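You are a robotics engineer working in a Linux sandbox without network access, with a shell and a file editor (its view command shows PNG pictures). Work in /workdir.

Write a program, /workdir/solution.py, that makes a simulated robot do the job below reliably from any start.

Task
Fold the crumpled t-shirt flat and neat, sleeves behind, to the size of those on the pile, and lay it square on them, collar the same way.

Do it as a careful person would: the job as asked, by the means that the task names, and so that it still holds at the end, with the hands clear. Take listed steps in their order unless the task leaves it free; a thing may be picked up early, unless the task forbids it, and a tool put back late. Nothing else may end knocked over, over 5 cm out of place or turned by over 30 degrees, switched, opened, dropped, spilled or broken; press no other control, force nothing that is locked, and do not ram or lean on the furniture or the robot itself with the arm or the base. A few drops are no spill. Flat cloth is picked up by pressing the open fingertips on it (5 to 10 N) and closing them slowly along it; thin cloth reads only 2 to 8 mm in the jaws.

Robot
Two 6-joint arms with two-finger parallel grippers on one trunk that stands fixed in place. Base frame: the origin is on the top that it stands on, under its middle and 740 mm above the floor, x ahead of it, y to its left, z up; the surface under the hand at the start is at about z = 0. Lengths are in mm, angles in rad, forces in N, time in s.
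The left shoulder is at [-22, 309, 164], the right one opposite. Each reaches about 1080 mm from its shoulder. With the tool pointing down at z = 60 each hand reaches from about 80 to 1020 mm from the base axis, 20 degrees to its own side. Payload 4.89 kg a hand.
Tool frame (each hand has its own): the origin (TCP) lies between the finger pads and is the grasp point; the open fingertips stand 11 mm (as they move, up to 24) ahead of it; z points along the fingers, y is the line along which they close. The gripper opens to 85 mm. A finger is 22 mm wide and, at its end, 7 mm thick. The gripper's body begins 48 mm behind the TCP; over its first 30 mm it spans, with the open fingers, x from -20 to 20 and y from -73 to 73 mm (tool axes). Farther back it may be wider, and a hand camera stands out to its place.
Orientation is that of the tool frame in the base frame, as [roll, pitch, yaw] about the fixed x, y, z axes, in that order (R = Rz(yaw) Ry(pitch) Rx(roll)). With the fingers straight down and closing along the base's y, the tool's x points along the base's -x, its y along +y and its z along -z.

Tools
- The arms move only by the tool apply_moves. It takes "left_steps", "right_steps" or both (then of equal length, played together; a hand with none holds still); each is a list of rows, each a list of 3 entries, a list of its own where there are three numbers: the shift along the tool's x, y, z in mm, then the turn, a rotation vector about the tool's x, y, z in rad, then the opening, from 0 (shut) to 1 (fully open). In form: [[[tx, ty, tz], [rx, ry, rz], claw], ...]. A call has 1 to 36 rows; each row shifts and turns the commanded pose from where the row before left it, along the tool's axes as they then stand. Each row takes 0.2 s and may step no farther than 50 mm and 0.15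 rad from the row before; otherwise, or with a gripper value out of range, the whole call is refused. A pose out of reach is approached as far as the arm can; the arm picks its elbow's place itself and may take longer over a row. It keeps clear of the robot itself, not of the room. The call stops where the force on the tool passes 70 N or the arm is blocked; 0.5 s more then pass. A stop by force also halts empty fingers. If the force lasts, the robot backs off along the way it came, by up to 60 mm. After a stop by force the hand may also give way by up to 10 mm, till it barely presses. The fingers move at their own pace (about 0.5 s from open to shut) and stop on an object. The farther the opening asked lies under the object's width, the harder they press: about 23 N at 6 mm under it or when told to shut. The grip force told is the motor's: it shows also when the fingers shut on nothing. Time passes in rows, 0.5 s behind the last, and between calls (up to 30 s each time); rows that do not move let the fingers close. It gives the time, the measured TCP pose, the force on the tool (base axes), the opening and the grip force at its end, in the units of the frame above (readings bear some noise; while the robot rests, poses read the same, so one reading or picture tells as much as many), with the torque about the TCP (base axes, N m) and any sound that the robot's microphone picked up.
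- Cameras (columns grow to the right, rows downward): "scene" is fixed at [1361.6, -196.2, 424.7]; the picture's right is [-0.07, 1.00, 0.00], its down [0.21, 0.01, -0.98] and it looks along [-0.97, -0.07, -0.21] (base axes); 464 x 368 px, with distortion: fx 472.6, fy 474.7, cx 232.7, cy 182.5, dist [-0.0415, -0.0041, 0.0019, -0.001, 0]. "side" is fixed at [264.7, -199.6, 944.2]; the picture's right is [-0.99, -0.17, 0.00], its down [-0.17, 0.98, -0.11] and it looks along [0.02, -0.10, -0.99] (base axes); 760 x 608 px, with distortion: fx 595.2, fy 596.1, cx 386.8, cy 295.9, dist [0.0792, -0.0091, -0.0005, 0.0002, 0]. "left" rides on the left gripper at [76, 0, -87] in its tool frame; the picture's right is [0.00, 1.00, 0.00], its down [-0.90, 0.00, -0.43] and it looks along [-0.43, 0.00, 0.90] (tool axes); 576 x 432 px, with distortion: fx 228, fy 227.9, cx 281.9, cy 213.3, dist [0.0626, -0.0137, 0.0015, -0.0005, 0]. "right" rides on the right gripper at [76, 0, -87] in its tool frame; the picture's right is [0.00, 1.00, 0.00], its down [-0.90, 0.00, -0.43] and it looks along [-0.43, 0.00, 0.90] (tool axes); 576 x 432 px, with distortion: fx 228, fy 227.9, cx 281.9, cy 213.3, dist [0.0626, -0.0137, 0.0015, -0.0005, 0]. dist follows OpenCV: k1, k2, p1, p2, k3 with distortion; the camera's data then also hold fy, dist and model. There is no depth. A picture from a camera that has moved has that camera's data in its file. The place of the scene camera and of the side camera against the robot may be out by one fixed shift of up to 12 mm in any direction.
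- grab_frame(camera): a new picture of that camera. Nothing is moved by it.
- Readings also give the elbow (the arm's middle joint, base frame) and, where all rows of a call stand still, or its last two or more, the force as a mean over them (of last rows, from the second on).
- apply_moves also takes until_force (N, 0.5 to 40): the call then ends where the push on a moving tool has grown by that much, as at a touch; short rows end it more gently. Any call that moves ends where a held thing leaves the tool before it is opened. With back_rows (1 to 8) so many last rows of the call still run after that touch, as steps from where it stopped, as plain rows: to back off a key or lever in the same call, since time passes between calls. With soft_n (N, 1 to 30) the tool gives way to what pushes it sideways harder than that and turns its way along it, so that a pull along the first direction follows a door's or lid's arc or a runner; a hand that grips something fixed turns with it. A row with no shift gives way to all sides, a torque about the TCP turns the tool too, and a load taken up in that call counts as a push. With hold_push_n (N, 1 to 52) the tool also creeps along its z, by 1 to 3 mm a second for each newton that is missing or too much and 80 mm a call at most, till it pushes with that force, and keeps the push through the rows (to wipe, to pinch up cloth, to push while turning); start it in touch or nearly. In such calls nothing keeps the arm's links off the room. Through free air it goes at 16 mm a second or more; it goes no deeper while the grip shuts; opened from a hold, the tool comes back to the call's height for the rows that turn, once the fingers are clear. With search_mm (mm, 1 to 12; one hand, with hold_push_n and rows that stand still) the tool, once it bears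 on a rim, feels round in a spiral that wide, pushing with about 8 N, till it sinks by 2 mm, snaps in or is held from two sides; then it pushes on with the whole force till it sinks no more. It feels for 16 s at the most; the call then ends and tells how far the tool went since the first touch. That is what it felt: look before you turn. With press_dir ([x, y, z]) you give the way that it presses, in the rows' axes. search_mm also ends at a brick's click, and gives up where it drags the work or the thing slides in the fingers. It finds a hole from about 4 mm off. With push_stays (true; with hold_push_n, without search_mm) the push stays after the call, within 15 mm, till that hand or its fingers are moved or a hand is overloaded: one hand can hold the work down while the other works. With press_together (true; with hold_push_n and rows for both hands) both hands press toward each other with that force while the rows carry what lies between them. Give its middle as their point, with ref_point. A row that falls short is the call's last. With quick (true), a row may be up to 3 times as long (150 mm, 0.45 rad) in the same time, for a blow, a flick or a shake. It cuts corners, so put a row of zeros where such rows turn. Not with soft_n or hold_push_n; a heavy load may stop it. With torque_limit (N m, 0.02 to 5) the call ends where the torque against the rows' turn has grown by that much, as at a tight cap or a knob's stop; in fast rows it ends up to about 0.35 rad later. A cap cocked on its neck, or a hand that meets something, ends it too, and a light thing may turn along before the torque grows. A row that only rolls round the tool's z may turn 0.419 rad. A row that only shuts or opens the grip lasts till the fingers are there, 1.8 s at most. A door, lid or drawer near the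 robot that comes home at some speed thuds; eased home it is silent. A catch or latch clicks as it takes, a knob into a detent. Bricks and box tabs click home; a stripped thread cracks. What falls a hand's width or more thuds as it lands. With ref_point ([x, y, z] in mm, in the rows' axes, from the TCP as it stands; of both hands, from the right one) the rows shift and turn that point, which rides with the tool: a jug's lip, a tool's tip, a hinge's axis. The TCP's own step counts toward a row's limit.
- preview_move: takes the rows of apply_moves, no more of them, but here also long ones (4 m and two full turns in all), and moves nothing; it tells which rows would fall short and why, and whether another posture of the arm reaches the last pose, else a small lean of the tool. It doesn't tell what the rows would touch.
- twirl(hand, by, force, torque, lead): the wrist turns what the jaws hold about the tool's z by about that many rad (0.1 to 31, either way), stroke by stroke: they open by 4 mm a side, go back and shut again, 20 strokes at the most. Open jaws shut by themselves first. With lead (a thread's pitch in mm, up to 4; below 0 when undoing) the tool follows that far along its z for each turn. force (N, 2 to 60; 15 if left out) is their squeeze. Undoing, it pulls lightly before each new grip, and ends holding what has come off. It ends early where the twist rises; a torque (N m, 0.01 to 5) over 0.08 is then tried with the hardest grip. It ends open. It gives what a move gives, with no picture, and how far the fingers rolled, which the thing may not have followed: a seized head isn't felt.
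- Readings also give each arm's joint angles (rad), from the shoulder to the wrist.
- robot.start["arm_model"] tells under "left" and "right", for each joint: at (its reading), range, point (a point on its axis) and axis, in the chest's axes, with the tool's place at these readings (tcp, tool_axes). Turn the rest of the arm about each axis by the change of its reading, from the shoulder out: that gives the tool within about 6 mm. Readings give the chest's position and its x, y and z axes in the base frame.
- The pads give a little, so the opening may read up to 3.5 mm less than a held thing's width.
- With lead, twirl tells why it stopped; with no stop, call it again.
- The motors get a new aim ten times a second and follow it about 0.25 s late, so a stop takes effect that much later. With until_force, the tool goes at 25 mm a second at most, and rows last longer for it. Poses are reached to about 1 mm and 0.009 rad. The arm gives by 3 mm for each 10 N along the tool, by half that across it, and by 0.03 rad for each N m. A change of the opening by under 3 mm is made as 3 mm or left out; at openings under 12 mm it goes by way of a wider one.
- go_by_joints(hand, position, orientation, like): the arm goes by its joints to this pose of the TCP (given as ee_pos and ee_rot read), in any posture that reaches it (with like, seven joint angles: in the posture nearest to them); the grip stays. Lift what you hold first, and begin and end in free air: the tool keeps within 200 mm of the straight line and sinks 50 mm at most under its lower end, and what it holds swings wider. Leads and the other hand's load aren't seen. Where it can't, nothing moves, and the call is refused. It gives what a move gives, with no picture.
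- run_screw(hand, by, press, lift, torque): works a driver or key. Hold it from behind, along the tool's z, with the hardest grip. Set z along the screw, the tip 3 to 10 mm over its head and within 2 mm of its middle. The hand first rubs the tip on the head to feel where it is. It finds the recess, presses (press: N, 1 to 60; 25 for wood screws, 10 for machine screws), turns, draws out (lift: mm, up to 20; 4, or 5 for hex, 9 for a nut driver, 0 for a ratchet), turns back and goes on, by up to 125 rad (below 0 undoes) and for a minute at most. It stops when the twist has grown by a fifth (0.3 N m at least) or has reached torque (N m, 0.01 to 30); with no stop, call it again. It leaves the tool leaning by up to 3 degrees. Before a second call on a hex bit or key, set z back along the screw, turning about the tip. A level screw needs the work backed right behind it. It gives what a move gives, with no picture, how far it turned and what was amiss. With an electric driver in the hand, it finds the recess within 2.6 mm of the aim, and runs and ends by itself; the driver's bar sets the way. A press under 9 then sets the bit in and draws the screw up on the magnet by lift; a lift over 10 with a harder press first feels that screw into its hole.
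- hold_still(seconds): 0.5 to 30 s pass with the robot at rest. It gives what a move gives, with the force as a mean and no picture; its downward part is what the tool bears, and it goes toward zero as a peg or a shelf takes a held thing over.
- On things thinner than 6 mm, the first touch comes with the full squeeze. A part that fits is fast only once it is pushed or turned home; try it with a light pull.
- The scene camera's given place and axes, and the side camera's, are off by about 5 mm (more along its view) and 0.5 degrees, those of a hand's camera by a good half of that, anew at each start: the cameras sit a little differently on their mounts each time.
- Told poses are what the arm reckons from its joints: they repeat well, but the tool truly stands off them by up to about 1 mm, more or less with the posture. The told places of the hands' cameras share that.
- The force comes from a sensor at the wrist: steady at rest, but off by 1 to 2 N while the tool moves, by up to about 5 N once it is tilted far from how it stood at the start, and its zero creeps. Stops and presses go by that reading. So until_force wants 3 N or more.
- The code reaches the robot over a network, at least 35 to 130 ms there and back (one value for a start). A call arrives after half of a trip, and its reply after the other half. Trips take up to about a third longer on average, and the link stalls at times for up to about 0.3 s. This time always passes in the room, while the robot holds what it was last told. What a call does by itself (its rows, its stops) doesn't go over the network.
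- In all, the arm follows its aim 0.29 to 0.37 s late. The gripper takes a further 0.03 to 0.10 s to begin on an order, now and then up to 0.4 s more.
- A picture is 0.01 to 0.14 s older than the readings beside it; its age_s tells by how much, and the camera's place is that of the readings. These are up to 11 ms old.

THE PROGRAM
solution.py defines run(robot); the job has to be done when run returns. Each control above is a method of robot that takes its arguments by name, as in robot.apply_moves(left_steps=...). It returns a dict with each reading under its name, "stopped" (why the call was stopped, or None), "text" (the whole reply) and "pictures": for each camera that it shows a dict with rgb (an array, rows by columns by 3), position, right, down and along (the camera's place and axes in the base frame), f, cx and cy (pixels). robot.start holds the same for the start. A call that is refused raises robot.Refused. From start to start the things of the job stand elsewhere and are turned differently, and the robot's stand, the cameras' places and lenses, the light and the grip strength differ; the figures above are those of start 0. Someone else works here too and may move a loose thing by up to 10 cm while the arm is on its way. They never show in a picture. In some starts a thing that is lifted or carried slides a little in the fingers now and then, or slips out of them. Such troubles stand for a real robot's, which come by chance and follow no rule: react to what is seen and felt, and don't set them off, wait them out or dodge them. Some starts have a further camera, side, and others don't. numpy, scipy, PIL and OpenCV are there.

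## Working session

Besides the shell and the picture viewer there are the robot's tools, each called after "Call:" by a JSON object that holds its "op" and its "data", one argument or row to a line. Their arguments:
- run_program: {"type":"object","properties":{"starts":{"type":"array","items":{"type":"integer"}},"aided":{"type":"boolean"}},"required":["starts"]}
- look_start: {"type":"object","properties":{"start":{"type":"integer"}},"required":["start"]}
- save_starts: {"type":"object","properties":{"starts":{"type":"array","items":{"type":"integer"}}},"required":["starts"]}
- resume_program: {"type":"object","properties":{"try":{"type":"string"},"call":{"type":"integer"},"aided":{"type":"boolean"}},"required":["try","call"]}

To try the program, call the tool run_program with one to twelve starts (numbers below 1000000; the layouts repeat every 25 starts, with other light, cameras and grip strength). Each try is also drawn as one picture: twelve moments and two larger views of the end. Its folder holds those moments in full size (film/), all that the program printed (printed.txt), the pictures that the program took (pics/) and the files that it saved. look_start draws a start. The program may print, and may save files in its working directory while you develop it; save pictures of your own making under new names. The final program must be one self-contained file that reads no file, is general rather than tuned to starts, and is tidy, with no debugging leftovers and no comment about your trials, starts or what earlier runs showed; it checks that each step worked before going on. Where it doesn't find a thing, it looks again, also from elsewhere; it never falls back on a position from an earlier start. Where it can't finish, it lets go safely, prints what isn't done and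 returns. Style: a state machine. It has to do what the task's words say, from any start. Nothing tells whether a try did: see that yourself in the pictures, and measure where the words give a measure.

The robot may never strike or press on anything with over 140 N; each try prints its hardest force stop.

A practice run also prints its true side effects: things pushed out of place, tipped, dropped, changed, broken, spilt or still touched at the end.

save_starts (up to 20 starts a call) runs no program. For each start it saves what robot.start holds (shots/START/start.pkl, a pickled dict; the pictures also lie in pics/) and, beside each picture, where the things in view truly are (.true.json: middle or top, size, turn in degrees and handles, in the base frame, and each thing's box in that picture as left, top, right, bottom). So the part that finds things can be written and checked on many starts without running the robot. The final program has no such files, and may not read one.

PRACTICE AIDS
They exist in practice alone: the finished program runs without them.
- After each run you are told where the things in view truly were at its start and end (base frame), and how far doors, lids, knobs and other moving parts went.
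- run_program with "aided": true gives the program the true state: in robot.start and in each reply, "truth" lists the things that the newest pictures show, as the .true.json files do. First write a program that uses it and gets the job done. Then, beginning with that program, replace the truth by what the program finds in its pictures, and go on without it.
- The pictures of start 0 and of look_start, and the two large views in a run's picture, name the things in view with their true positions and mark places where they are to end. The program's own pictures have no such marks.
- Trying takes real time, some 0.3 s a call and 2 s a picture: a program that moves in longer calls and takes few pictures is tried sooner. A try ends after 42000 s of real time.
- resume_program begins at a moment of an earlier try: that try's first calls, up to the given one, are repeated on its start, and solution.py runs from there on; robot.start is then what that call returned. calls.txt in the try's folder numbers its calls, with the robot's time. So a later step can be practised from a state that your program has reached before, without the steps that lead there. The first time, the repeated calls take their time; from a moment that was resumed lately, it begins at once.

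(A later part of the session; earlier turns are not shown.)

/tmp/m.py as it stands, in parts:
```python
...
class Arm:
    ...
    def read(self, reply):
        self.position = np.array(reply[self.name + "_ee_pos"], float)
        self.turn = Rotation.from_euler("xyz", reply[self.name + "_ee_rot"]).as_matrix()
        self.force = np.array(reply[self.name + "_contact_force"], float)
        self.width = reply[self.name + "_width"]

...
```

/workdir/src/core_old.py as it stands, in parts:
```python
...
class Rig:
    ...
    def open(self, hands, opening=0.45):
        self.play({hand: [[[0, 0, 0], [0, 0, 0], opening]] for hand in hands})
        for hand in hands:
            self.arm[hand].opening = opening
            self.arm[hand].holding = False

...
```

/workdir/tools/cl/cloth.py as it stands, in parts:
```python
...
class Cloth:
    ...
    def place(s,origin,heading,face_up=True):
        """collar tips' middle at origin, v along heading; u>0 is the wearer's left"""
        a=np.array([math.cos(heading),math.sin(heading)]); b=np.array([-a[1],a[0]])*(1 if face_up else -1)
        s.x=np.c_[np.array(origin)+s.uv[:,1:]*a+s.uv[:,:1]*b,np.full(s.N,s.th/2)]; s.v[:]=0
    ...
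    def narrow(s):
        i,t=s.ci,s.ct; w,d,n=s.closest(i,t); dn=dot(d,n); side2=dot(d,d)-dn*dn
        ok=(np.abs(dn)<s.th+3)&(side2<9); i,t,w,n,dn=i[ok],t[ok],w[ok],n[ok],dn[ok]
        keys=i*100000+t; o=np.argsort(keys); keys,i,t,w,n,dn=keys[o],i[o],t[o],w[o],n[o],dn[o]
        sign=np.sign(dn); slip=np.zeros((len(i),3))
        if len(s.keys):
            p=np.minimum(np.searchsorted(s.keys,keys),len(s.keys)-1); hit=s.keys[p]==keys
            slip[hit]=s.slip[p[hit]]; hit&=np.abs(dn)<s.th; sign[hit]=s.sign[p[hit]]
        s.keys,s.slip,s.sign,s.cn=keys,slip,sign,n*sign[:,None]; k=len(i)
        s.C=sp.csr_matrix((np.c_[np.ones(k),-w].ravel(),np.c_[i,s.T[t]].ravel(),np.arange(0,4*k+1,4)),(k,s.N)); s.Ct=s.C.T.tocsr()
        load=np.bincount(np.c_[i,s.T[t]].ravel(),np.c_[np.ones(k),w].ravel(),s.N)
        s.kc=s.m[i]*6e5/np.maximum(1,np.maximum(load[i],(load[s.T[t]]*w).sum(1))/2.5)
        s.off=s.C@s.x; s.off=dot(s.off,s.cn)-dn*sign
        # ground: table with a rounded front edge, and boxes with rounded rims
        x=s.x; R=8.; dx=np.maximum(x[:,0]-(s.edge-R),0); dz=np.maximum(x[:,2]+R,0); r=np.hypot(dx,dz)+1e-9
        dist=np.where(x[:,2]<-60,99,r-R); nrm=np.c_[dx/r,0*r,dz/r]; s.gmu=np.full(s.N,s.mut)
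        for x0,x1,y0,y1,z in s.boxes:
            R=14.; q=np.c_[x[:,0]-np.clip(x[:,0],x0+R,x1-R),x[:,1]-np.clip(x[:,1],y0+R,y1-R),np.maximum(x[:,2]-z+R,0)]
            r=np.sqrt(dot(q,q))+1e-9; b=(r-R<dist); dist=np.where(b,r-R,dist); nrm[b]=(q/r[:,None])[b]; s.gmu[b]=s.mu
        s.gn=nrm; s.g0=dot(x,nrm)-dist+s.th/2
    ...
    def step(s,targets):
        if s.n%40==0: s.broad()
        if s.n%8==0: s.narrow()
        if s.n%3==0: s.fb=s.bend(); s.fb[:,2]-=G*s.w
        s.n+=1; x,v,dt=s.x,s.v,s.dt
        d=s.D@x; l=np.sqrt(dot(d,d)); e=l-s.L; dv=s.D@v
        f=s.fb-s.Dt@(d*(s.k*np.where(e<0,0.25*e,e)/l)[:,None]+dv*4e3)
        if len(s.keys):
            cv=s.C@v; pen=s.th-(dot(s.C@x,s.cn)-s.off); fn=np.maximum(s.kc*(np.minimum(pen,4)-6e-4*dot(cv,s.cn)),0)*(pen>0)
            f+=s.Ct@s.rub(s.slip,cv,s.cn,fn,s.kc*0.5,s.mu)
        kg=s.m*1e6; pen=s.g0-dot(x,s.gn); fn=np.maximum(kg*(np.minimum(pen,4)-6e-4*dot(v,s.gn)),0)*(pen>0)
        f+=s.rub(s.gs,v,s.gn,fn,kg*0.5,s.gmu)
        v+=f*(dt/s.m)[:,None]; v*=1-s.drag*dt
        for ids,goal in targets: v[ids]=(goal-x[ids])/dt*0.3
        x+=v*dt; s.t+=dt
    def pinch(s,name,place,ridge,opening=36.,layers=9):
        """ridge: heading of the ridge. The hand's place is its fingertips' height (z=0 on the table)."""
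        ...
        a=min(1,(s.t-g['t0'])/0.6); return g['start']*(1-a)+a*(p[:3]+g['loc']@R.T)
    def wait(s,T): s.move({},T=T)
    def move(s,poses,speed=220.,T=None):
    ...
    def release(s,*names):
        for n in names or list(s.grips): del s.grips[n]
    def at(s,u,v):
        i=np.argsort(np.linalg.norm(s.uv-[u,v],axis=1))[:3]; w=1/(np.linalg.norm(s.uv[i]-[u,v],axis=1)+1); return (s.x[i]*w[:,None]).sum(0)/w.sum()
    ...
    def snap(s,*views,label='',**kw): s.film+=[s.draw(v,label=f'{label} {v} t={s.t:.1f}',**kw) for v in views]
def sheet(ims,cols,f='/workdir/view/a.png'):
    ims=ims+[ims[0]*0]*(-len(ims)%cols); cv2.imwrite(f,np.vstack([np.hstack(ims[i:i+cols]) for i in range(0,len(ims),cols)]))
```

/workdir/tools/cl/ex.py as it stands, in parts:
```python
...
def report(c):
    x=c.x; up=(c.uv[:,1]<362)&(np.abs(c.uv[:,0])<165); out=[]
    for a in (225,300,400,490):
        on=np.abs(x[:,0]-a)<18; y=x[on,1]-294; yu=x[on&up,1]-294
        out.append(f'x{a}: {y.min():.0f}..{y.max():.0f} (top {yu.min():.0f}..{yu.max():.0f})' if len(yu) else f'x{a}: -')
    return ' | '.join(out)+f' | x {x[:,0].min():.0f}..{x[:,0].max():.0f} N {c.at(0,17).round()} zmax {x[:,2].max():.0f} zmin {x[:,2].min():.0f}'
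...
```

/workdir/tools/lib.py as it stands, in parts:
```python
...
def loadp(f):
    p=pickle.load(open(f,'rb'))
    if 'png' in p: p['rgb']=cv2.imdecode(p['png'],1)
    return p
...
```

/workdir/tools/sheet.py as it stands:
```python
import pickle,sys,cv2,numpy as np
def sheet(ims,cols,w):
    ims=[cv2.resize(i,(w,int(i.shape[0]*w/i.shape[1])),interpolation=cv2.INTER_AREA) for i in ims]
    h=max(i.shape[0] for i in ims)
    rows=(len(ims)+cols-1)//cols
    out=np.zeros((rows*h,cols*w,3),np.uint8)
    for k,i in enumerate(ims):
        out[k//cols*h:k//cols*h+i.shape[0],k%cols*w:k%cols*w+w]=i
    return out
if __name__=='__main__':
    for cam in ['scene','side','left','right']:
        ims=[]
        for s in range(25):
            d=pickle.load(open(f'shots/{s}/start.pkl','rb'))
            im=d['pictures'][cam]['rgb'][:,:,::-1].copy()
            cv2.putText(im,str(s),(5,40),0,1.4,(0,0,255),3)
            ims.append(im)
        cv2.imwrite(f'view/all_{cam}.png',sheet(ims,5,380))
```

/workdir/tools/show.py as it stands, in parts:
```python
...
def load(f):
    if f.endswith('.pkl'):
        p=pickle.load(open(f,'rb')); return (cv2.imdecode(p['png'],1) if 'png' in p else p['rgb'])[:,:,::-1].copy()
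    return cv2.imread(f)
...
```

View /workdir/view/a.png

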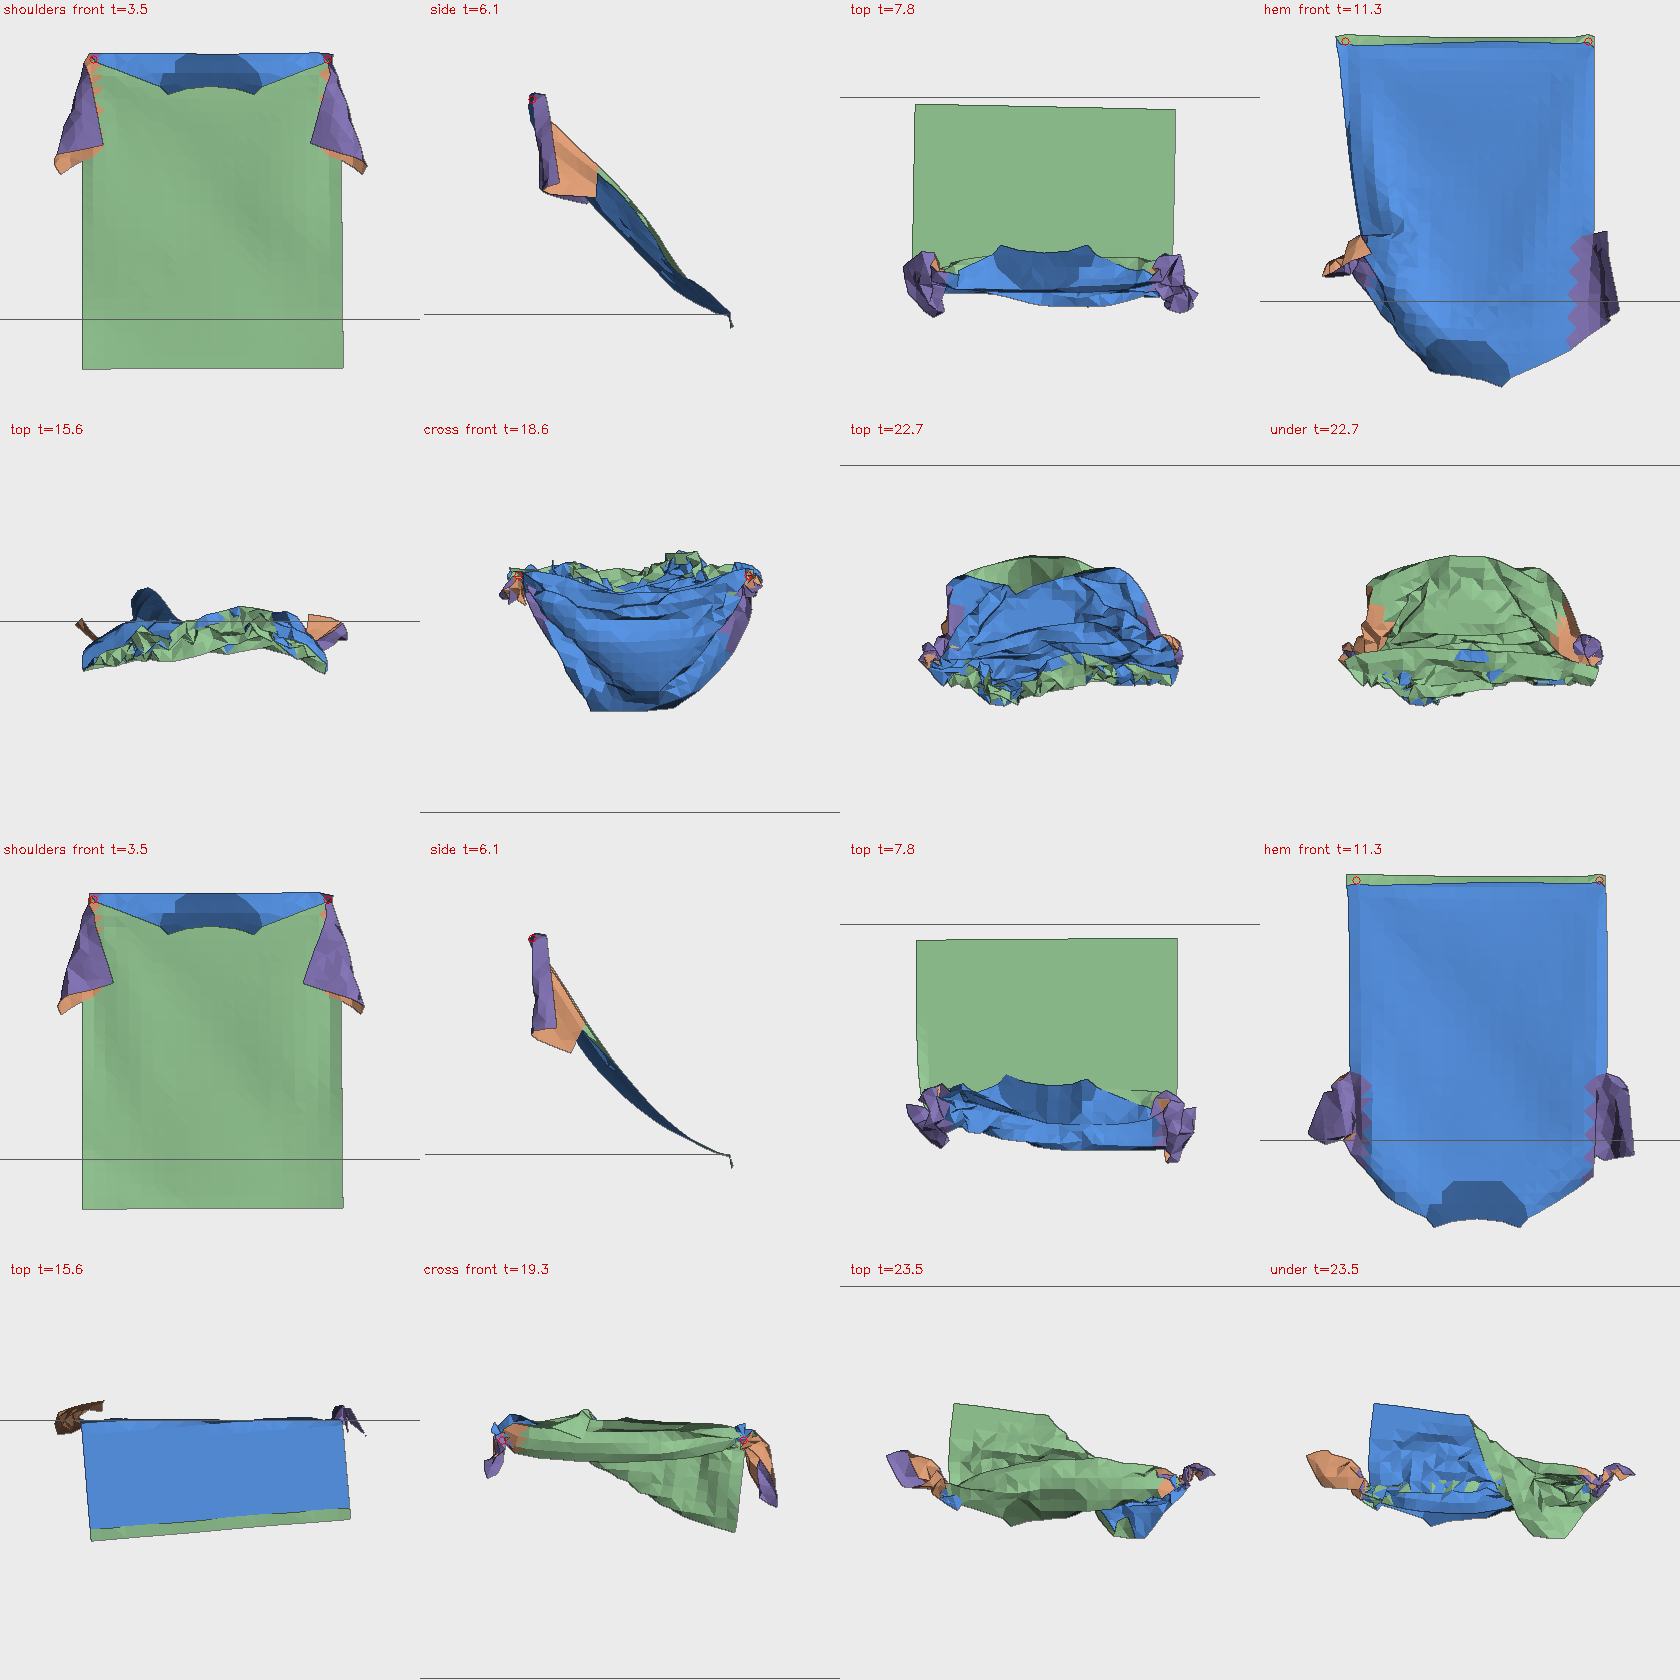

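```bash
cd /workdir/tools/cl; sed -i 's/x=s.x; R=8.; dx=/x=s.x; R=22.; dx=/; s/dist=np.where(x\[:,2\]<-60,99,r-R)/dist=np.where(x[:,2]<-60,99,r-R)/' cloth.py; cat > n1.py <<'E'
from ex import *
def two(c,a,b,ridge,opening,grow=4):
    c.pinch('L',a,ridge,opening); c.pinch('R',b,ridge,opening); c.wait(0.7)
    return mover(c,grow)
def mover(c,grow=4):
    hs=np.linalg.norm((c.grips['L']['pose']-c.grips['R']['pose'])[:2])/2+grow
    return lambda x,y,z,sp=300: c.move({'L':(x,y+hs,z),'R':(x,y-hs,z)},sp)
def job(k):
    c=Cloth(Lg=(14,11)[k],mut=(0.5,0.42)[k]); c.place((520,-200),math.pi,True)
    mv=two(c,c.at(-205,89),c.at(205,89),Q,36)
    mv(480,-200,260); mv(605,-200,550,375); c.wait(0.8); mv(635,-200,470,350)
    mv(610,-200,230,350); mv(330,-200,200,260); mv(195,-200,400,260); c.wait(0.5); c.snap("side"); mv(215,-200,60); c.release(); c.wait(0.6); c.snap('top')
    print(k,'hem',c.at(-236,660).round(),c.at(0,660).round(),c.at(236,660).round())
    mv=two(c,c.at(-215,639),c.at(215,639),Q,36)
    mv(500,-180,260); mv(605,-130,550,375); c.wait(0.8); mv(635,-130,470,350); c.snap('front',label='hem'); mv(615,-130,50,350); mv(250,-130,18,260); mv(150,-130,11,120); c.wait(0.6); c.release('L'); c.wait(1); c.snap('top')
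    print(k,'hem',c.at(-236,660).round(),c.at(0,660).round(),c.at(236,660).round(),c.at(0,362).round())
    c.pinch('L',c.at(-215,362),Q,40); c.wait(0.7); c.release('R'); c.wait(0.5); c.pinch('R',c.at(215,362),Q,40); c.wait(0.7); mv=mover(c)
    mv(500,-160,260); mv(620,-250,430,375); c.wait(0.8); c.snap('front','side',label='cross'); mv(615,-250,50,350); mv(275,-250,18,260); mv(185,-250,11,120); c.wait(0.5); c.release(); c.wait(1); c.snap('top','under')
    print(k,c.x.min(0).round(),c.x.max(0).round(),c.at(-143,660).round(),c.at(0,17).round())
    f=c.film; c.film=[]; pickle.dump(c,open(f'/tmp/dbl{k}.pkl','wb')); return f
if __name__=='__main__':
    t=time.time(); sheet(sum(Pool(2).map(job,[0,1]),[]),4); print(time.time()-t)
E
python3 n1.py
```

```text
1 hem [405.  38.   2.] [ 409. -196.    2.] [ 410. -432.    2.]
1 hem [177.  92.  16.] [ 156. -133.    6.] [ 160. -367.    8.] [ 412. -133.    2.]
1 [ 163. -600.    2.] [525.  81.  31.] [ 445. -106.    5.] [ 507. -248.    2.]
0 hem [416.  38.   2.] [ 418. -196.    2.] [ 420. -432.    2.]
0 hem [171.  98.  11.] [ 152. -133.   15.] [ 162. -366.    8.] [ 411. -135.    2.]
0 [ 163. -545.    2.] [504.  24.  45.] [ 447. -103.    5.] [ 467. -268.    6.]
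43.850632667541504
```

View /workdir/view/a.png

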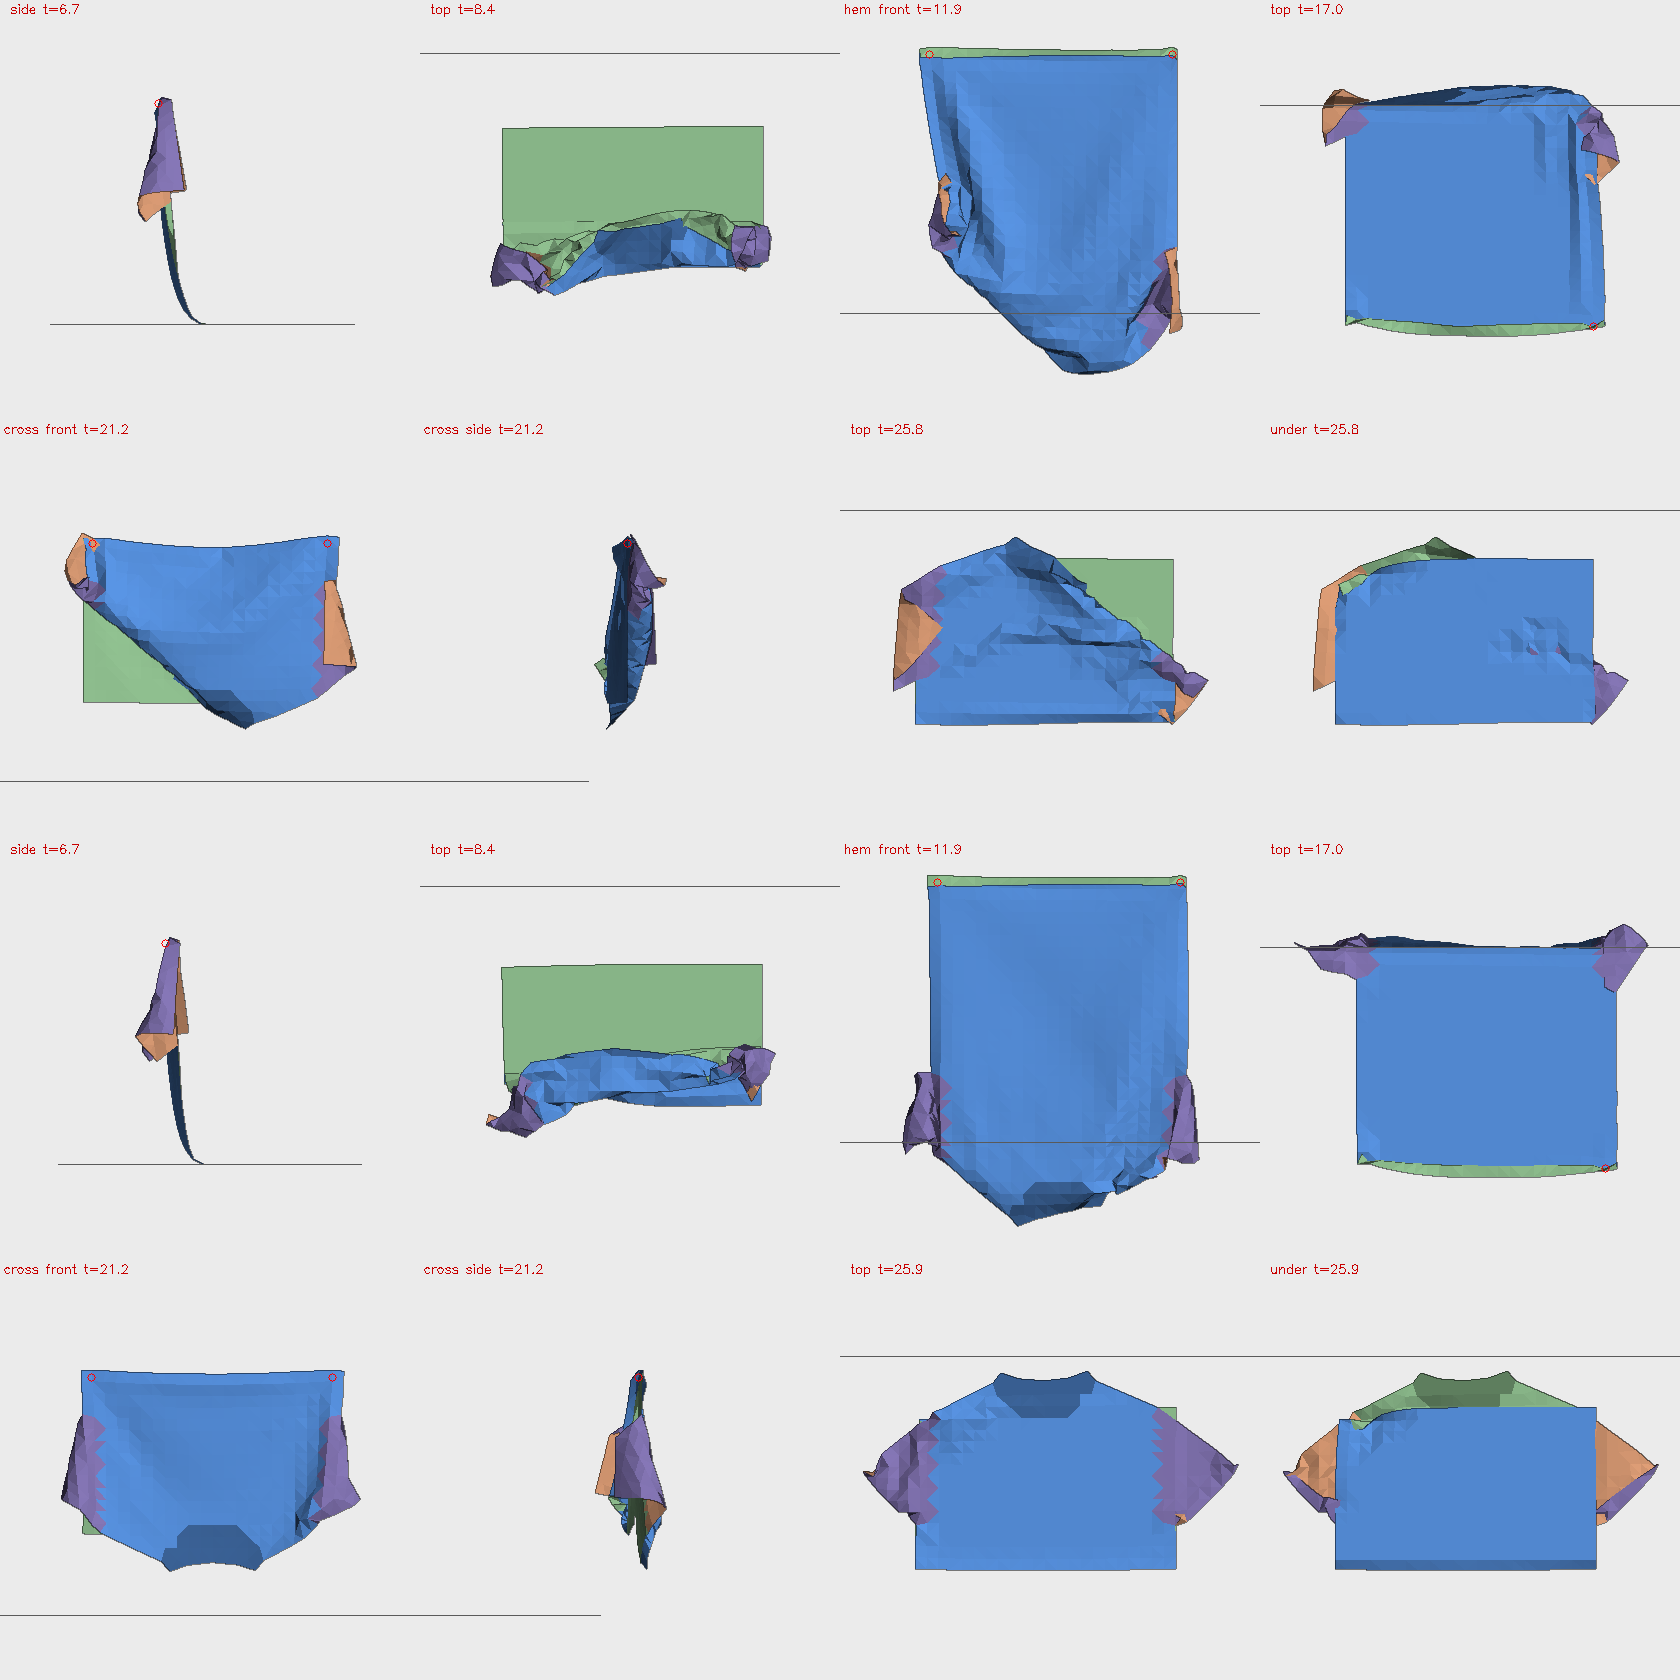

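```bash
cd /workdir/tools/cl; cat > n2.py <<'E'
from n1 import *
def make(k):
    Lg,mu,mut=((14,0.7,0.5),(11,0.7,0.5),(17,0.7,0.5),(14,0.45,0.45))[k]
    c=Cloth(Lg=Lg,mu=mu,mut=mut,seed=k); c.edge=2000; c.place((790,-130),math.pi,True)
    mv=two(c,c.at(-215,362),c.at(215,362),Q,40)
    mv(500,-160,260); mv(620,-250,430,375); c.edge=550; c.wait(0.8); mv(615,-250,50,350); mv(275,-250,18,260); mv(185,-250,11,120); c.wait(0.5); c.release(); c.wait(0.6)
    c.snap('top','under'); f=c.film; c.film=[]; c.boxes=[PILE]
    # hang it over the pile
    a,b=c.at(-143,96),c.at(-143,341); print(c.pinch('L',a,0,56),c.pinch('R',b,0,56)); c.wait(0.7)
    hs=np.linalg.norm((a-b)[:2])/2+3; m=(a+b)/2; xm=165+(96+341)/2; c.hs,c.xm=hs,xm
    def mv(x,y,z,t,sp=220):
        d=np.array([math.cos(t),math.sin(t)])*hs; c.move({'L':(x+d[0],y+d[1],z,t),'R':(x-d[0],y-d[1],z,t)},sp)
    mv(m[0],m[1]-100,300,0,350); mv(m[0],m[1]-50,580,0,350)
    for j in range(1,7): mv(m[0]+(xm-m[0])*j/6,m[1]-50+(190-m[1]+50)*j/6,580,math.pi*j/6,250)
    c.wait(1.2); c.snap('side','front'); f+=c.film; c.film=[]; pickle.dump(c,open(f'/tmp/hang{k}.pkl','wb')); return f
if __name__=='__main__':
    t=time.time(); sheet(sum(Pool(2).map(make,range(4)),[]),4); print(time.time()-t)
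E
python3 n2.py
```

```text
[[-161.0, 106.0], [-129.0, 106.0], [-129.0, 639.0], [-154.0, 626.0]] [[-150.0, 341.0], [-172.0, 383.0], [-139.0, 383.0]]
[[-150.0, 106.0], [-129.0, 639.0], [-154.0, 626.0]] [[-150.0, 341.0], [-139.0, 383.0], [-172.0, 383.0]]
[[-150.0, 106.0], [-150.0, 628.0]] [[-129.0, 341.0], [-161.0, 341.0], [-150.0, 383.0]]
[[-150.0, 106.0], [-129.0, 639.0], [-154.0, 626.0]] [[-161.0, 341.0], [-129.0, 341.0], [-150.0, 383.0]]
53.019004344940186
```

View /workdir/view/a.png

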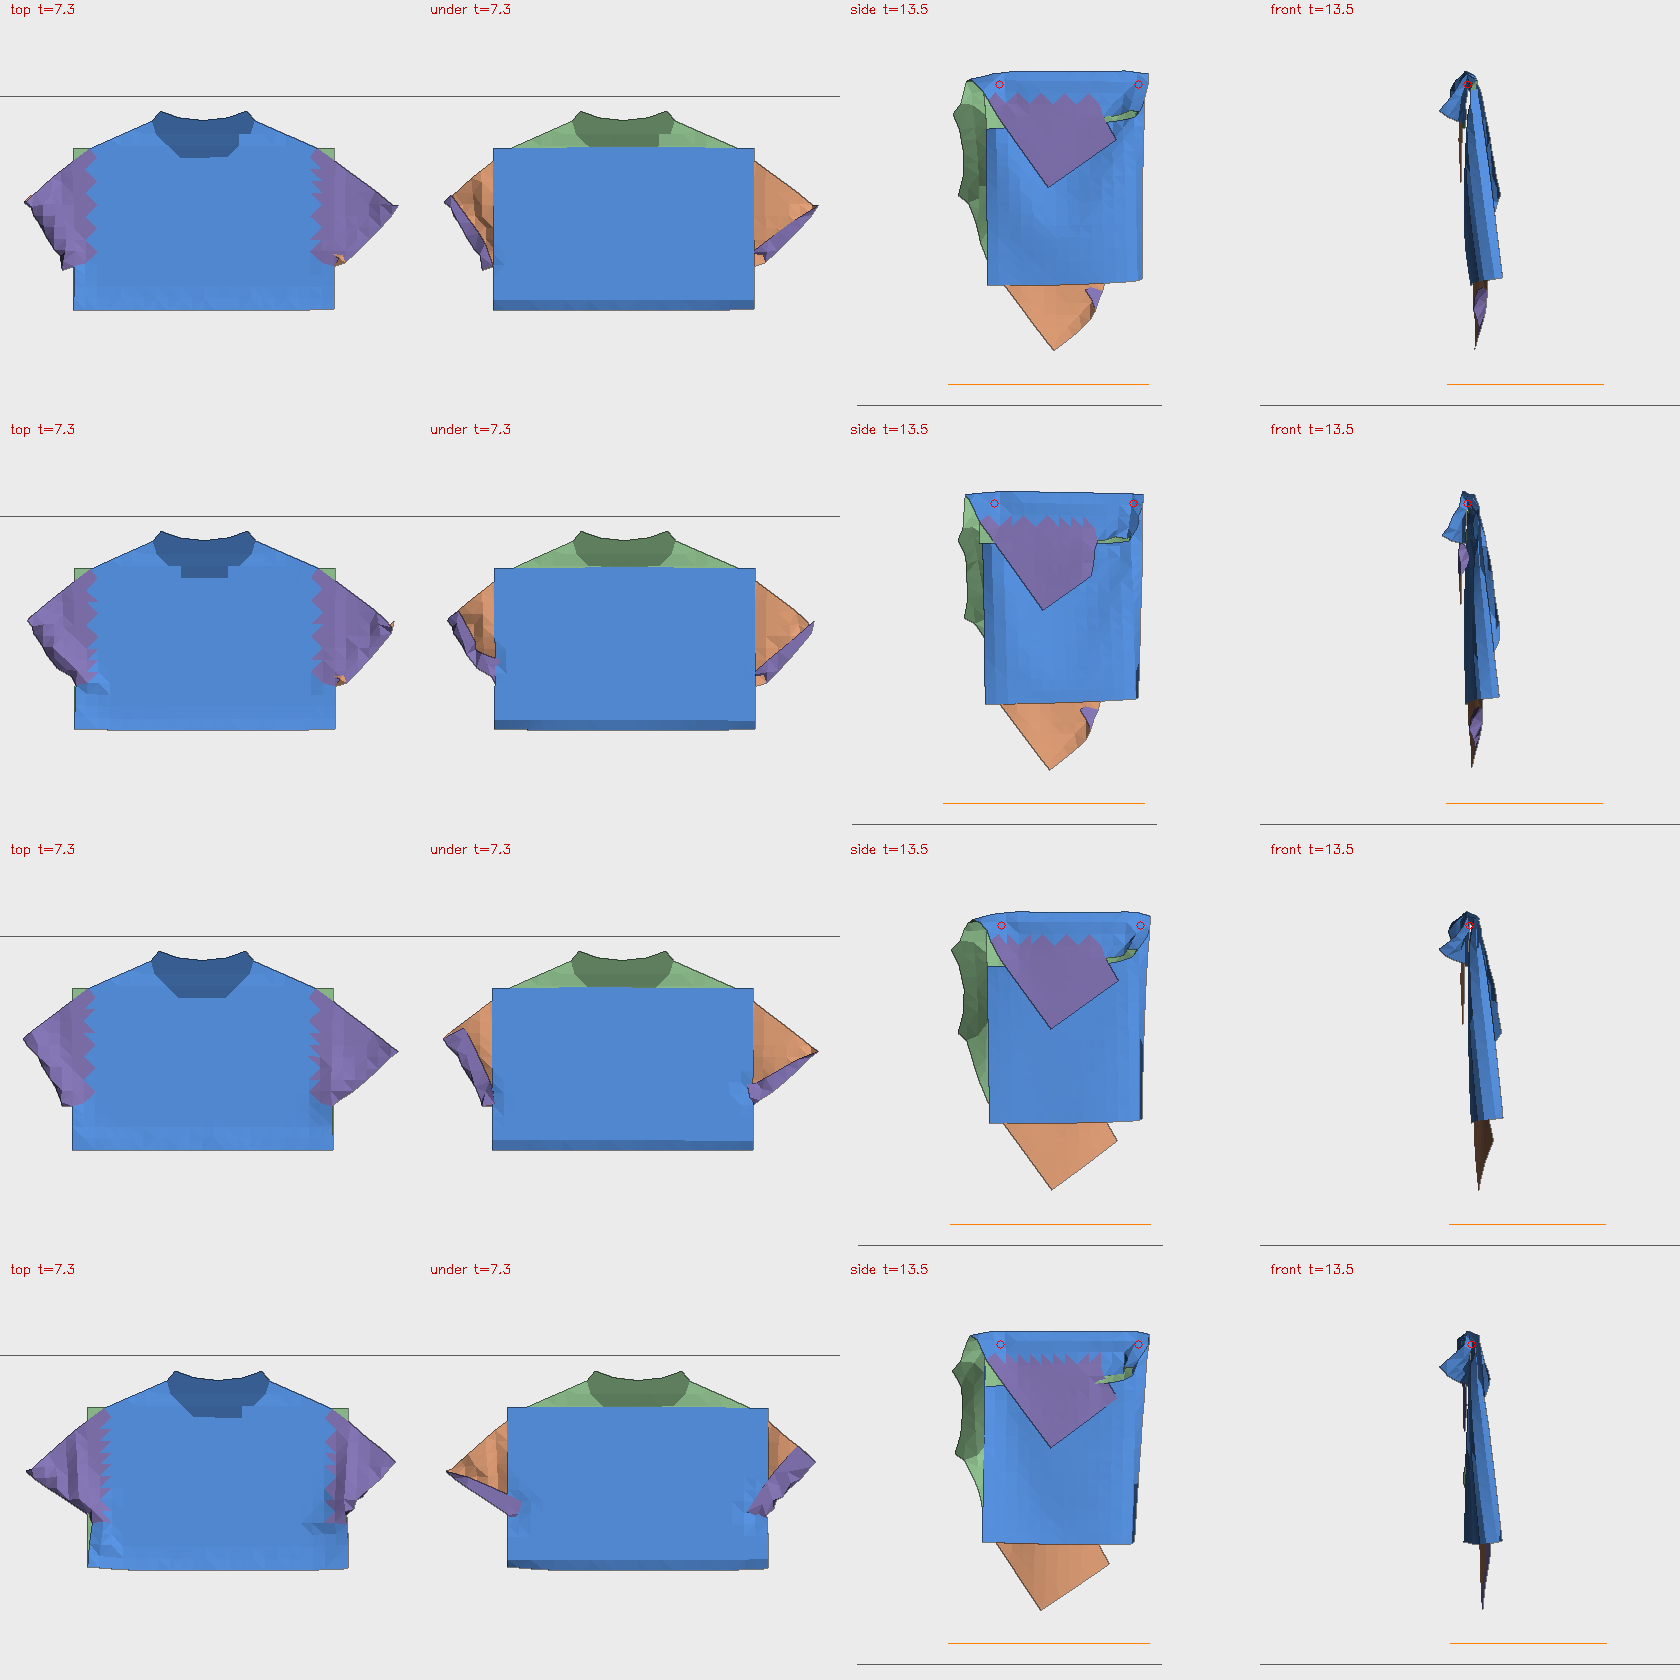

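```bash
cd /workdir/tools/cl; cat > n3.py <<'E'
from ex import *
P={'A':[(200,540),(240,500),(480,310),(340,190),(180,62)],
   'B':[(200,540),(240,500),(440,380),(500,320),(420,300),(320,240),(230,150),(170,62)],
   'C':[(170,540),(210,490),(420,340),(450,290),(350,265),(260,205),(200,130),(165,62)],
   'D':[(240,560),(260,510),(400,400),(440,330),(340,280),(250,200),(190,120),(160,62)],
   }
exec(open('paths.py').read()) if os.path.exists('paths.py') else None
def trial(a):
    name,k=a; c=pickle.load(open(f'/tmp/hang{k}.pkl','rb')); hs,xm=c.hs,c.xm
    mv=lambda y,z,sp=170: c.move({'L':(xm-hs,y,z),'R':(xm+hs,y,z)},sp)
    mv(P[name][0][0],580); c.wait(0.5)
    for j,(y,z) in enumerate(P[name]):
        mv(y,z)
        if y==max(p[0] for p in P[name]): c.snap('front',label=name,span=620,size=320,centre=(346,330,220))
    c.wait(0.4); c.release(); c.wait(0.7)
    c.snap('top','under','front','side',label=f'{name}{k}',span=460,centre=(346,294,40),size=320)
    hi=c.x[c.x[:,2].argmax()].round()
    print(name,k,report(c),hi,flush=True); return c.film
if __name__=='__main__':
    t=time.time(); sheet(sum(Pool(2).map(trial,[(a[0],int(a[1])) for a in sys.argv[1:]]),[]),5); print(time.time()-t)
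E
python3 n3.py A0 B0 C0 D0
```

```text
A 0 x225: -142..146 (top -127..146) | x300: -143..151 (top -128..151) | x400: -143..150 (top -130..150) | x490: -137..138 (top -130..138) | x 166..523 N [183. 313.  40.] zmax 116 zmin 29 [490. 406. 116.]
B 0 x225: -171..155 (top -140..155) | x300: -158..156 (top -135..156) | x400: -157..153 (top -135..147) | x490: -161..139 (top -132..134) | x 165..523 N [182. 303.  40.] zmax 116 zmin 18 [470. 411. 116.]
D 0 x225: -166..155 (top -144..147) | x300: -162..155 (top -143..146) | x400: -170..154 (top -146..144) | x490: -183..142 (top -145..135) | x 171..524 N [189. 291.  40.] zmax 105 zmin 1 [491. 388. 105.]
C 0 x225: -168..126 (top -140..126) | x300: -164..127 (top -136..127) | x400: -161..125 (top -136..125) | x490: -165..114 (top -136..114) | x 165..524 N [182. 299.  40.] zmax 117 zmin 2 [480. 331. 117.]
27.813483476638794
```

View /workdir/view/a.png

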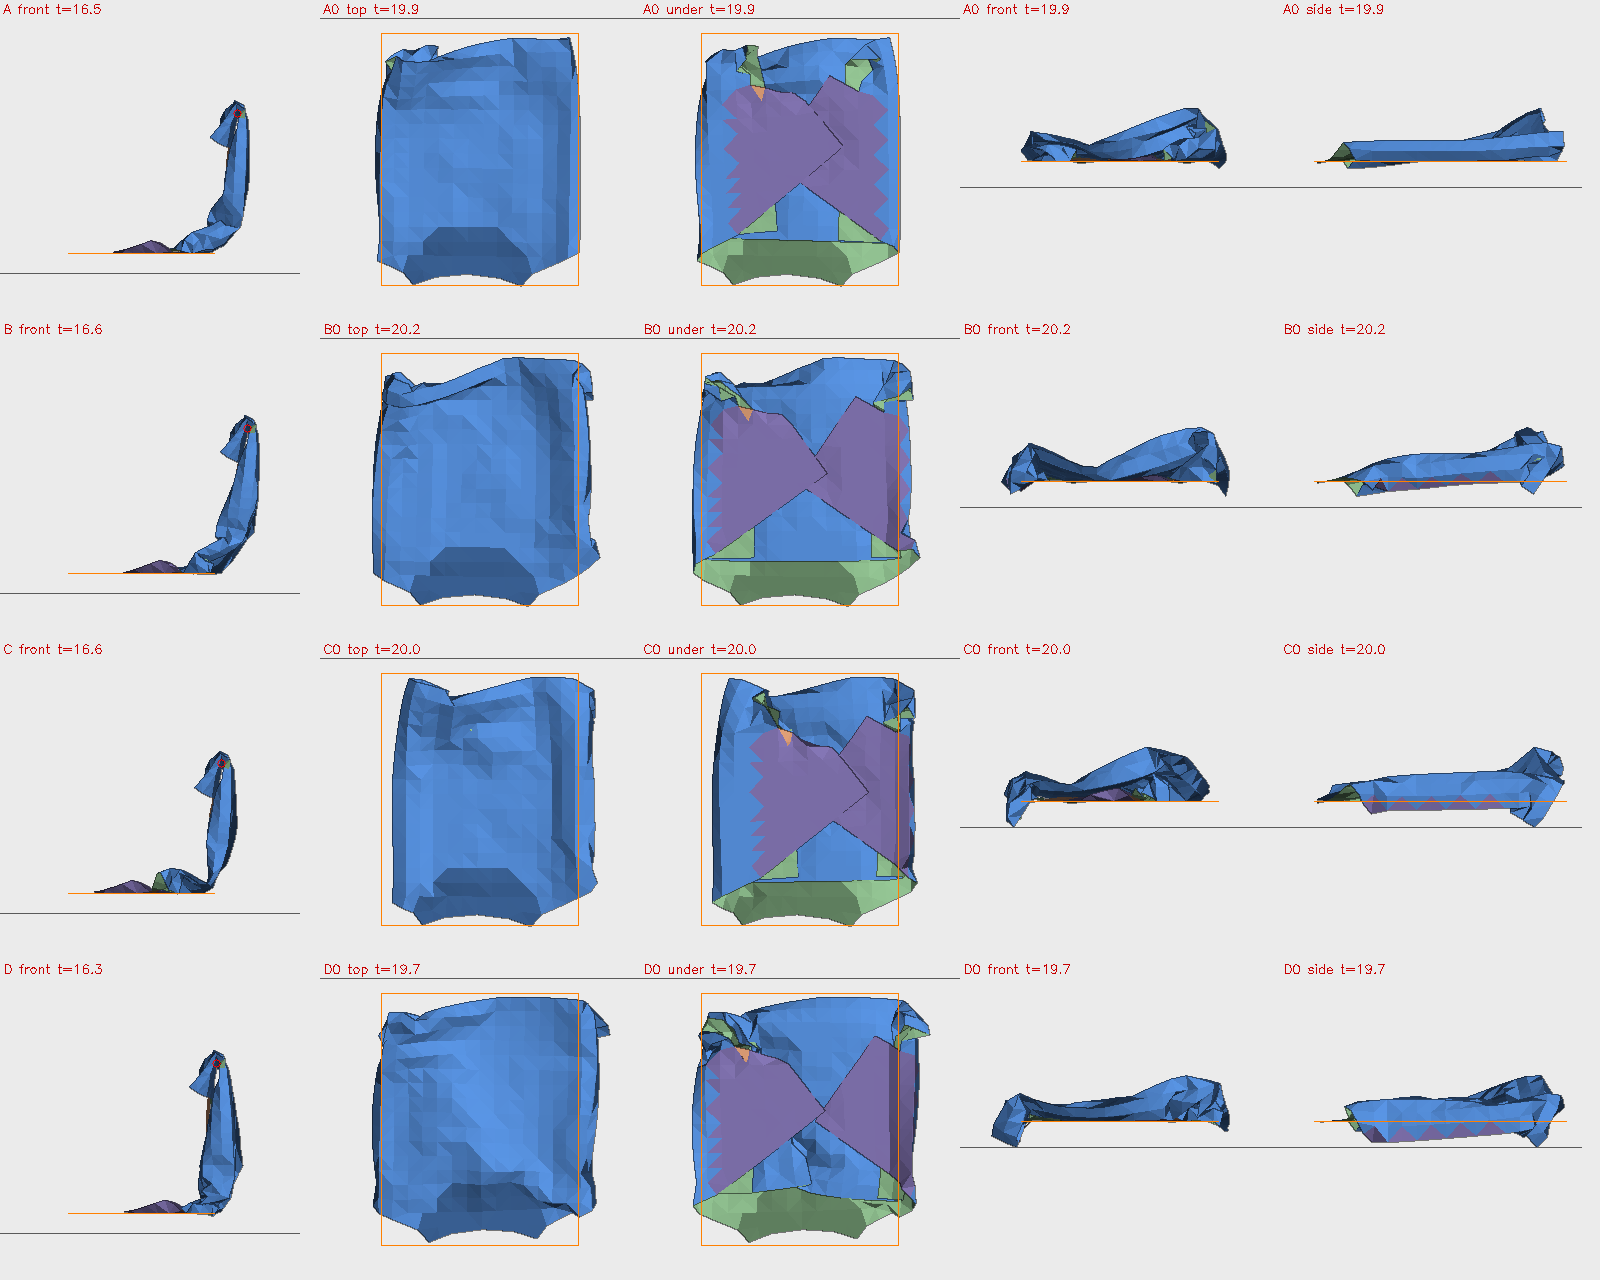

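```bash
cd /workdir; for r in runs/01[1-9]_* runs/02*; do g=$(grep -h FINAL $r/log.txt 2>/dev/null | head -1 | cut -c1-420); [ -n "$g" ] && echo "$r $g"; done | cut -c1-330 | head -20; python3 - <<'E'
import sys,glob; sys.path.insert(0,'tools')
from lib import *
for f in sorted(glob.glob('runs/01[1-9]_*/p*take_packet*')+glob.glob('runs/02*/p*take_packet*')+glob.glob('runs/01[1-9]_*/p*packet*'))[:60:2]:
    t=[t for t in (loadp(f)['state'].get('truth') or []) if 'neck' in t]
    if t: print(f, t[0].get('top_z'), t[0].get('size'))
E
```

```text
runs/016_start20 FINAL {'name': 'blue work t-shirt', 'centre': [364.0, 240.0, 51.0], 'corners': [[527.0, 388.0, 50.0], [192.0, 356.0, 63.0], [182.0, 101.0, 62.0], [525.0, 87.0, 54.0]], 'top_z': 79.0, 'own_corners': [[247.0, 134.0, 41.0], [257.0, 382.0, 50.0], [274.0, 354.0, 47.0], [345.0, 87.0, 56.0]], 'lies_open': 0.32, 'neck':
runs/016_start23 FINAL {'name': 'blue work t-shirt', 'centre': [371.0, 290.0, 50.0], 'corners': [[525.0, 133.0, 55.0], [519.0, 441.0, 57.0], [280.0, 494.0, 11.0], [207.0, 125.0, 51.0]], 'top_z': 90.0, 'own_corners': [[247.0, 171.0, 41.0], [276.0, 481.0, 10.0], [258.0, 364.0, 42.0], [336.0, 159.0, 46.0]], 'lies_open': 0.32, 'neck
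runs/016_start24 FINAL {'name': 'blue work t-shirt', 'centre': [357.0, 303.0, 50.0], 'corners': [[521.0, 444.0, 53.0], [162.0, 428.0, 58.0], [177.0, 191.0, 85.0], [516.0, 162.0, 70.0]], 'top_z': 89.0, 'own_corners': [[244.0, 294.0, 49.0], [249.0, 455.0, 29.0], [255.0, 391.0, 46.0], [332.0, 145.0, 23.0]], 'lies_open': 0.31, 'neck
runs/017_start12 FINAL {'name': 'blue work t-shirt', 'centre': [387.0, 255.0, 49.0], 'corners': [[546.0, 135.0, 55.0], [508.0, 418.0, 59.0], [194.0, 434.0, 55.0], [224.0, 125.0, 35.0]], 'top_z': 91.0, 'own_corners': [[327.0, 132.0, 23.0], [335.0, 186.0, 41.0], [280.0, 436.0, 42.0], [321.0, 117.0, 1.0]], 'lies_open': 0.33, 'neck'
runs/018_start12 FINAL {'name': 'blue work t-shirt', 'centre': [365.0, 296.0, 55.0], 'corners': [[520.0, 412.0, 45.0], [213.0, 469.0, 52.0], [205.0, 150.0, 39.0], [508.0, 153.0, 60.0]], 'top_z': 102.0, 'own_corners': [[284.0, 174.0, 53.0], [249.0, 423.0, 57.0], [289.0, 441.0, 52.0], [277.0, 148.0, 46.0]], 'lies_open': 0.3, 'neck
runs/021_start54 FINAL {'name': 'blue work t-shirt', 'centre': [412.0, 331.0, 58.0], 'corners': [[519.0, 178.0, 40.0], [519.0, 486.0, 25.0], [221.0, 452.0, 45.0], [220.0, 158.0, 49.0]], 'top_z': 97.0, 'own_corners': [[244.0, 228.0, 44.0], [231.0, 444.0, 24.0], [342.0, 410.0, 55.0], [382.0, 375.0, 88.0]], 'lies_open': 0.29, 'neck
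runs/021_start55 FINAL {'name': 'blue work t-shirt', 'centre': [485.0, 308.0, -65.0], 'corners': [[592.0, 160.0, -271.0], [578.0, 484.0, -210.0], [207.0, 452.0, 46.0], [211.0, 157.0, 41.0]], 'top_z': 71.0, 'own_corners': [[223.0, 233.0, 56.0], [207.0, 452.0, 46.0], [553.0, 480.0, -212.0], [593.0, 242.0, -219.0]], 'lies_open': 0.
runs/017_start12/p002_turn_packet_left.pkl 54.0 None
runs/018_start12/p002_turn_packet_left.pkl 55.0 None
runs/021_start50/p025_take_packet_left.pkl 51.0 None
runs/021_start52/p027_take_packet_left.pkl 57.0 None
runs/021_start54/p029_take_packet_left.pkl 52.0 None
runs/021_start55/p025_take_packet_left.pkl 50.0 None
```

```bash
cd /workdir/tools/cl; python3 - <<'E'
s=open('cloth.py').read()
s=s.replace("        v+=f*(dt/s.m)[:,None]","""        if getattr(s,'pad',None) is not None:
            p=s.pad; on=np.linalg.norm(x[:,:2]-p[:2],axis=1)<p[3]; pen=np.clip(x[:,2]-p[2],0,4)*on
            f[:,2]-=s.m*3e5*pen; f-=v*(s.m*200*(pen>0))[:,None]*[0.1,0.1,1]
        v+=f*(dt/s.m)[:,None]""")
s=s.replace("    def wait(s,T)","""    def pat(s,x,y,z,r=25,top=130):
        for zz in np.r_[np.linspace(top,z,20),[z]*6,np.linspace(z,top,10)]: s.pad=np.array([x,y,zz,r]); s.wait(0.03)
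        s.pad=None; s.wait(0.3)
    def wait(s,T)""")
open('cloth.py','w').write(s)
s=open('n3.py').read()
s=s.replace("    hi=c.x","    z0=c.x[:,2].max(); h=c.x[c.x[:,2].argmax()]; c.pat(h[0],h[1],58); c.snap('front',label='pat',span=460,centre=(346,294,40),size=320); name+=f' z0 {z0:.0f}'\n    hi=c.x").replace("[]),5)","[]),6)").replace('size=320','size=280')
open('n3.py','w').write(s)
E
cat > paths.py <<'E'
P.update(E=[(-20,580),(20,500),(250,370),(505,340),(490,250),(400,240),(290,180),(182,62)],
 F=[(60,580),(100,500),(300,380),(520,330),(520,260),(420,270),(300,200),(182,62)],
 G=[(200,540),(240,500),(330,440),(400,380),(400,300),(300,200),(182,62)],
 )
E
python3 n3.py A1 A2 A3 E0 F0 G0
```

```text
A z0 88 2 x225: -143..141 (top -133..141) | x300: -141..148 (top -133..148) | x400: -138..152 (top -132..152) | x490: -131..148 (top -129..148) | x 165..525 N [182. 307.  40.] zmax 82 zmin 32 [503. 166.  82.]
A z0 105 1 x225: -132..134 (top -118..134) | x300: -135..149 (top -125..149) | x400: -130..145 (top -124..145) | x490: -120..123 (top -119..123) | x 192..523 N [227. 329.  44.] zmax 94 zmin 39 [453. 397.  94.]
A z0 95 3 x225: -149..158 (top -138..158) | x300: -145..155 (top -137..155) | x400: -145..150 (top -134..150) | x490: -132..143 (top -132..143) | x 165..522 N [181. 305.  40.] zmax 90 zmin 30 [498. 185.  90.]
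E z0 88 0 x225: -139..158 (top -123..158) | x300: -140..161 (top -124..161) | x400: -139..163 (top -125..163) | x490: -132..169 (top -125..169) | x 166..528 N [183. 316.  40.] zmax 81 zmin 19 [502. 169.  81.]
G z0 125 0 x225: -147..148 (top -125..148) | x300: -144..153 (top -126..153) | x400: -143..146 (top -123..146) | x490: -153..119 (top -125..96) | x 167..521 N [184. 311.  47.] zmax 109 zmin 23 [465. 377. 109.]
F z0 99 0 x225: -139..160 (top -122..160) | x300: -139..167 (top -122..167) | x400: -138..171 (top -122..171) | x490: -135..171 (top -121..171) | x 165..527 N [181. 317.  40.] zmax 84 zmin 8 [520. 175.  84.]
57.584044218063354
```

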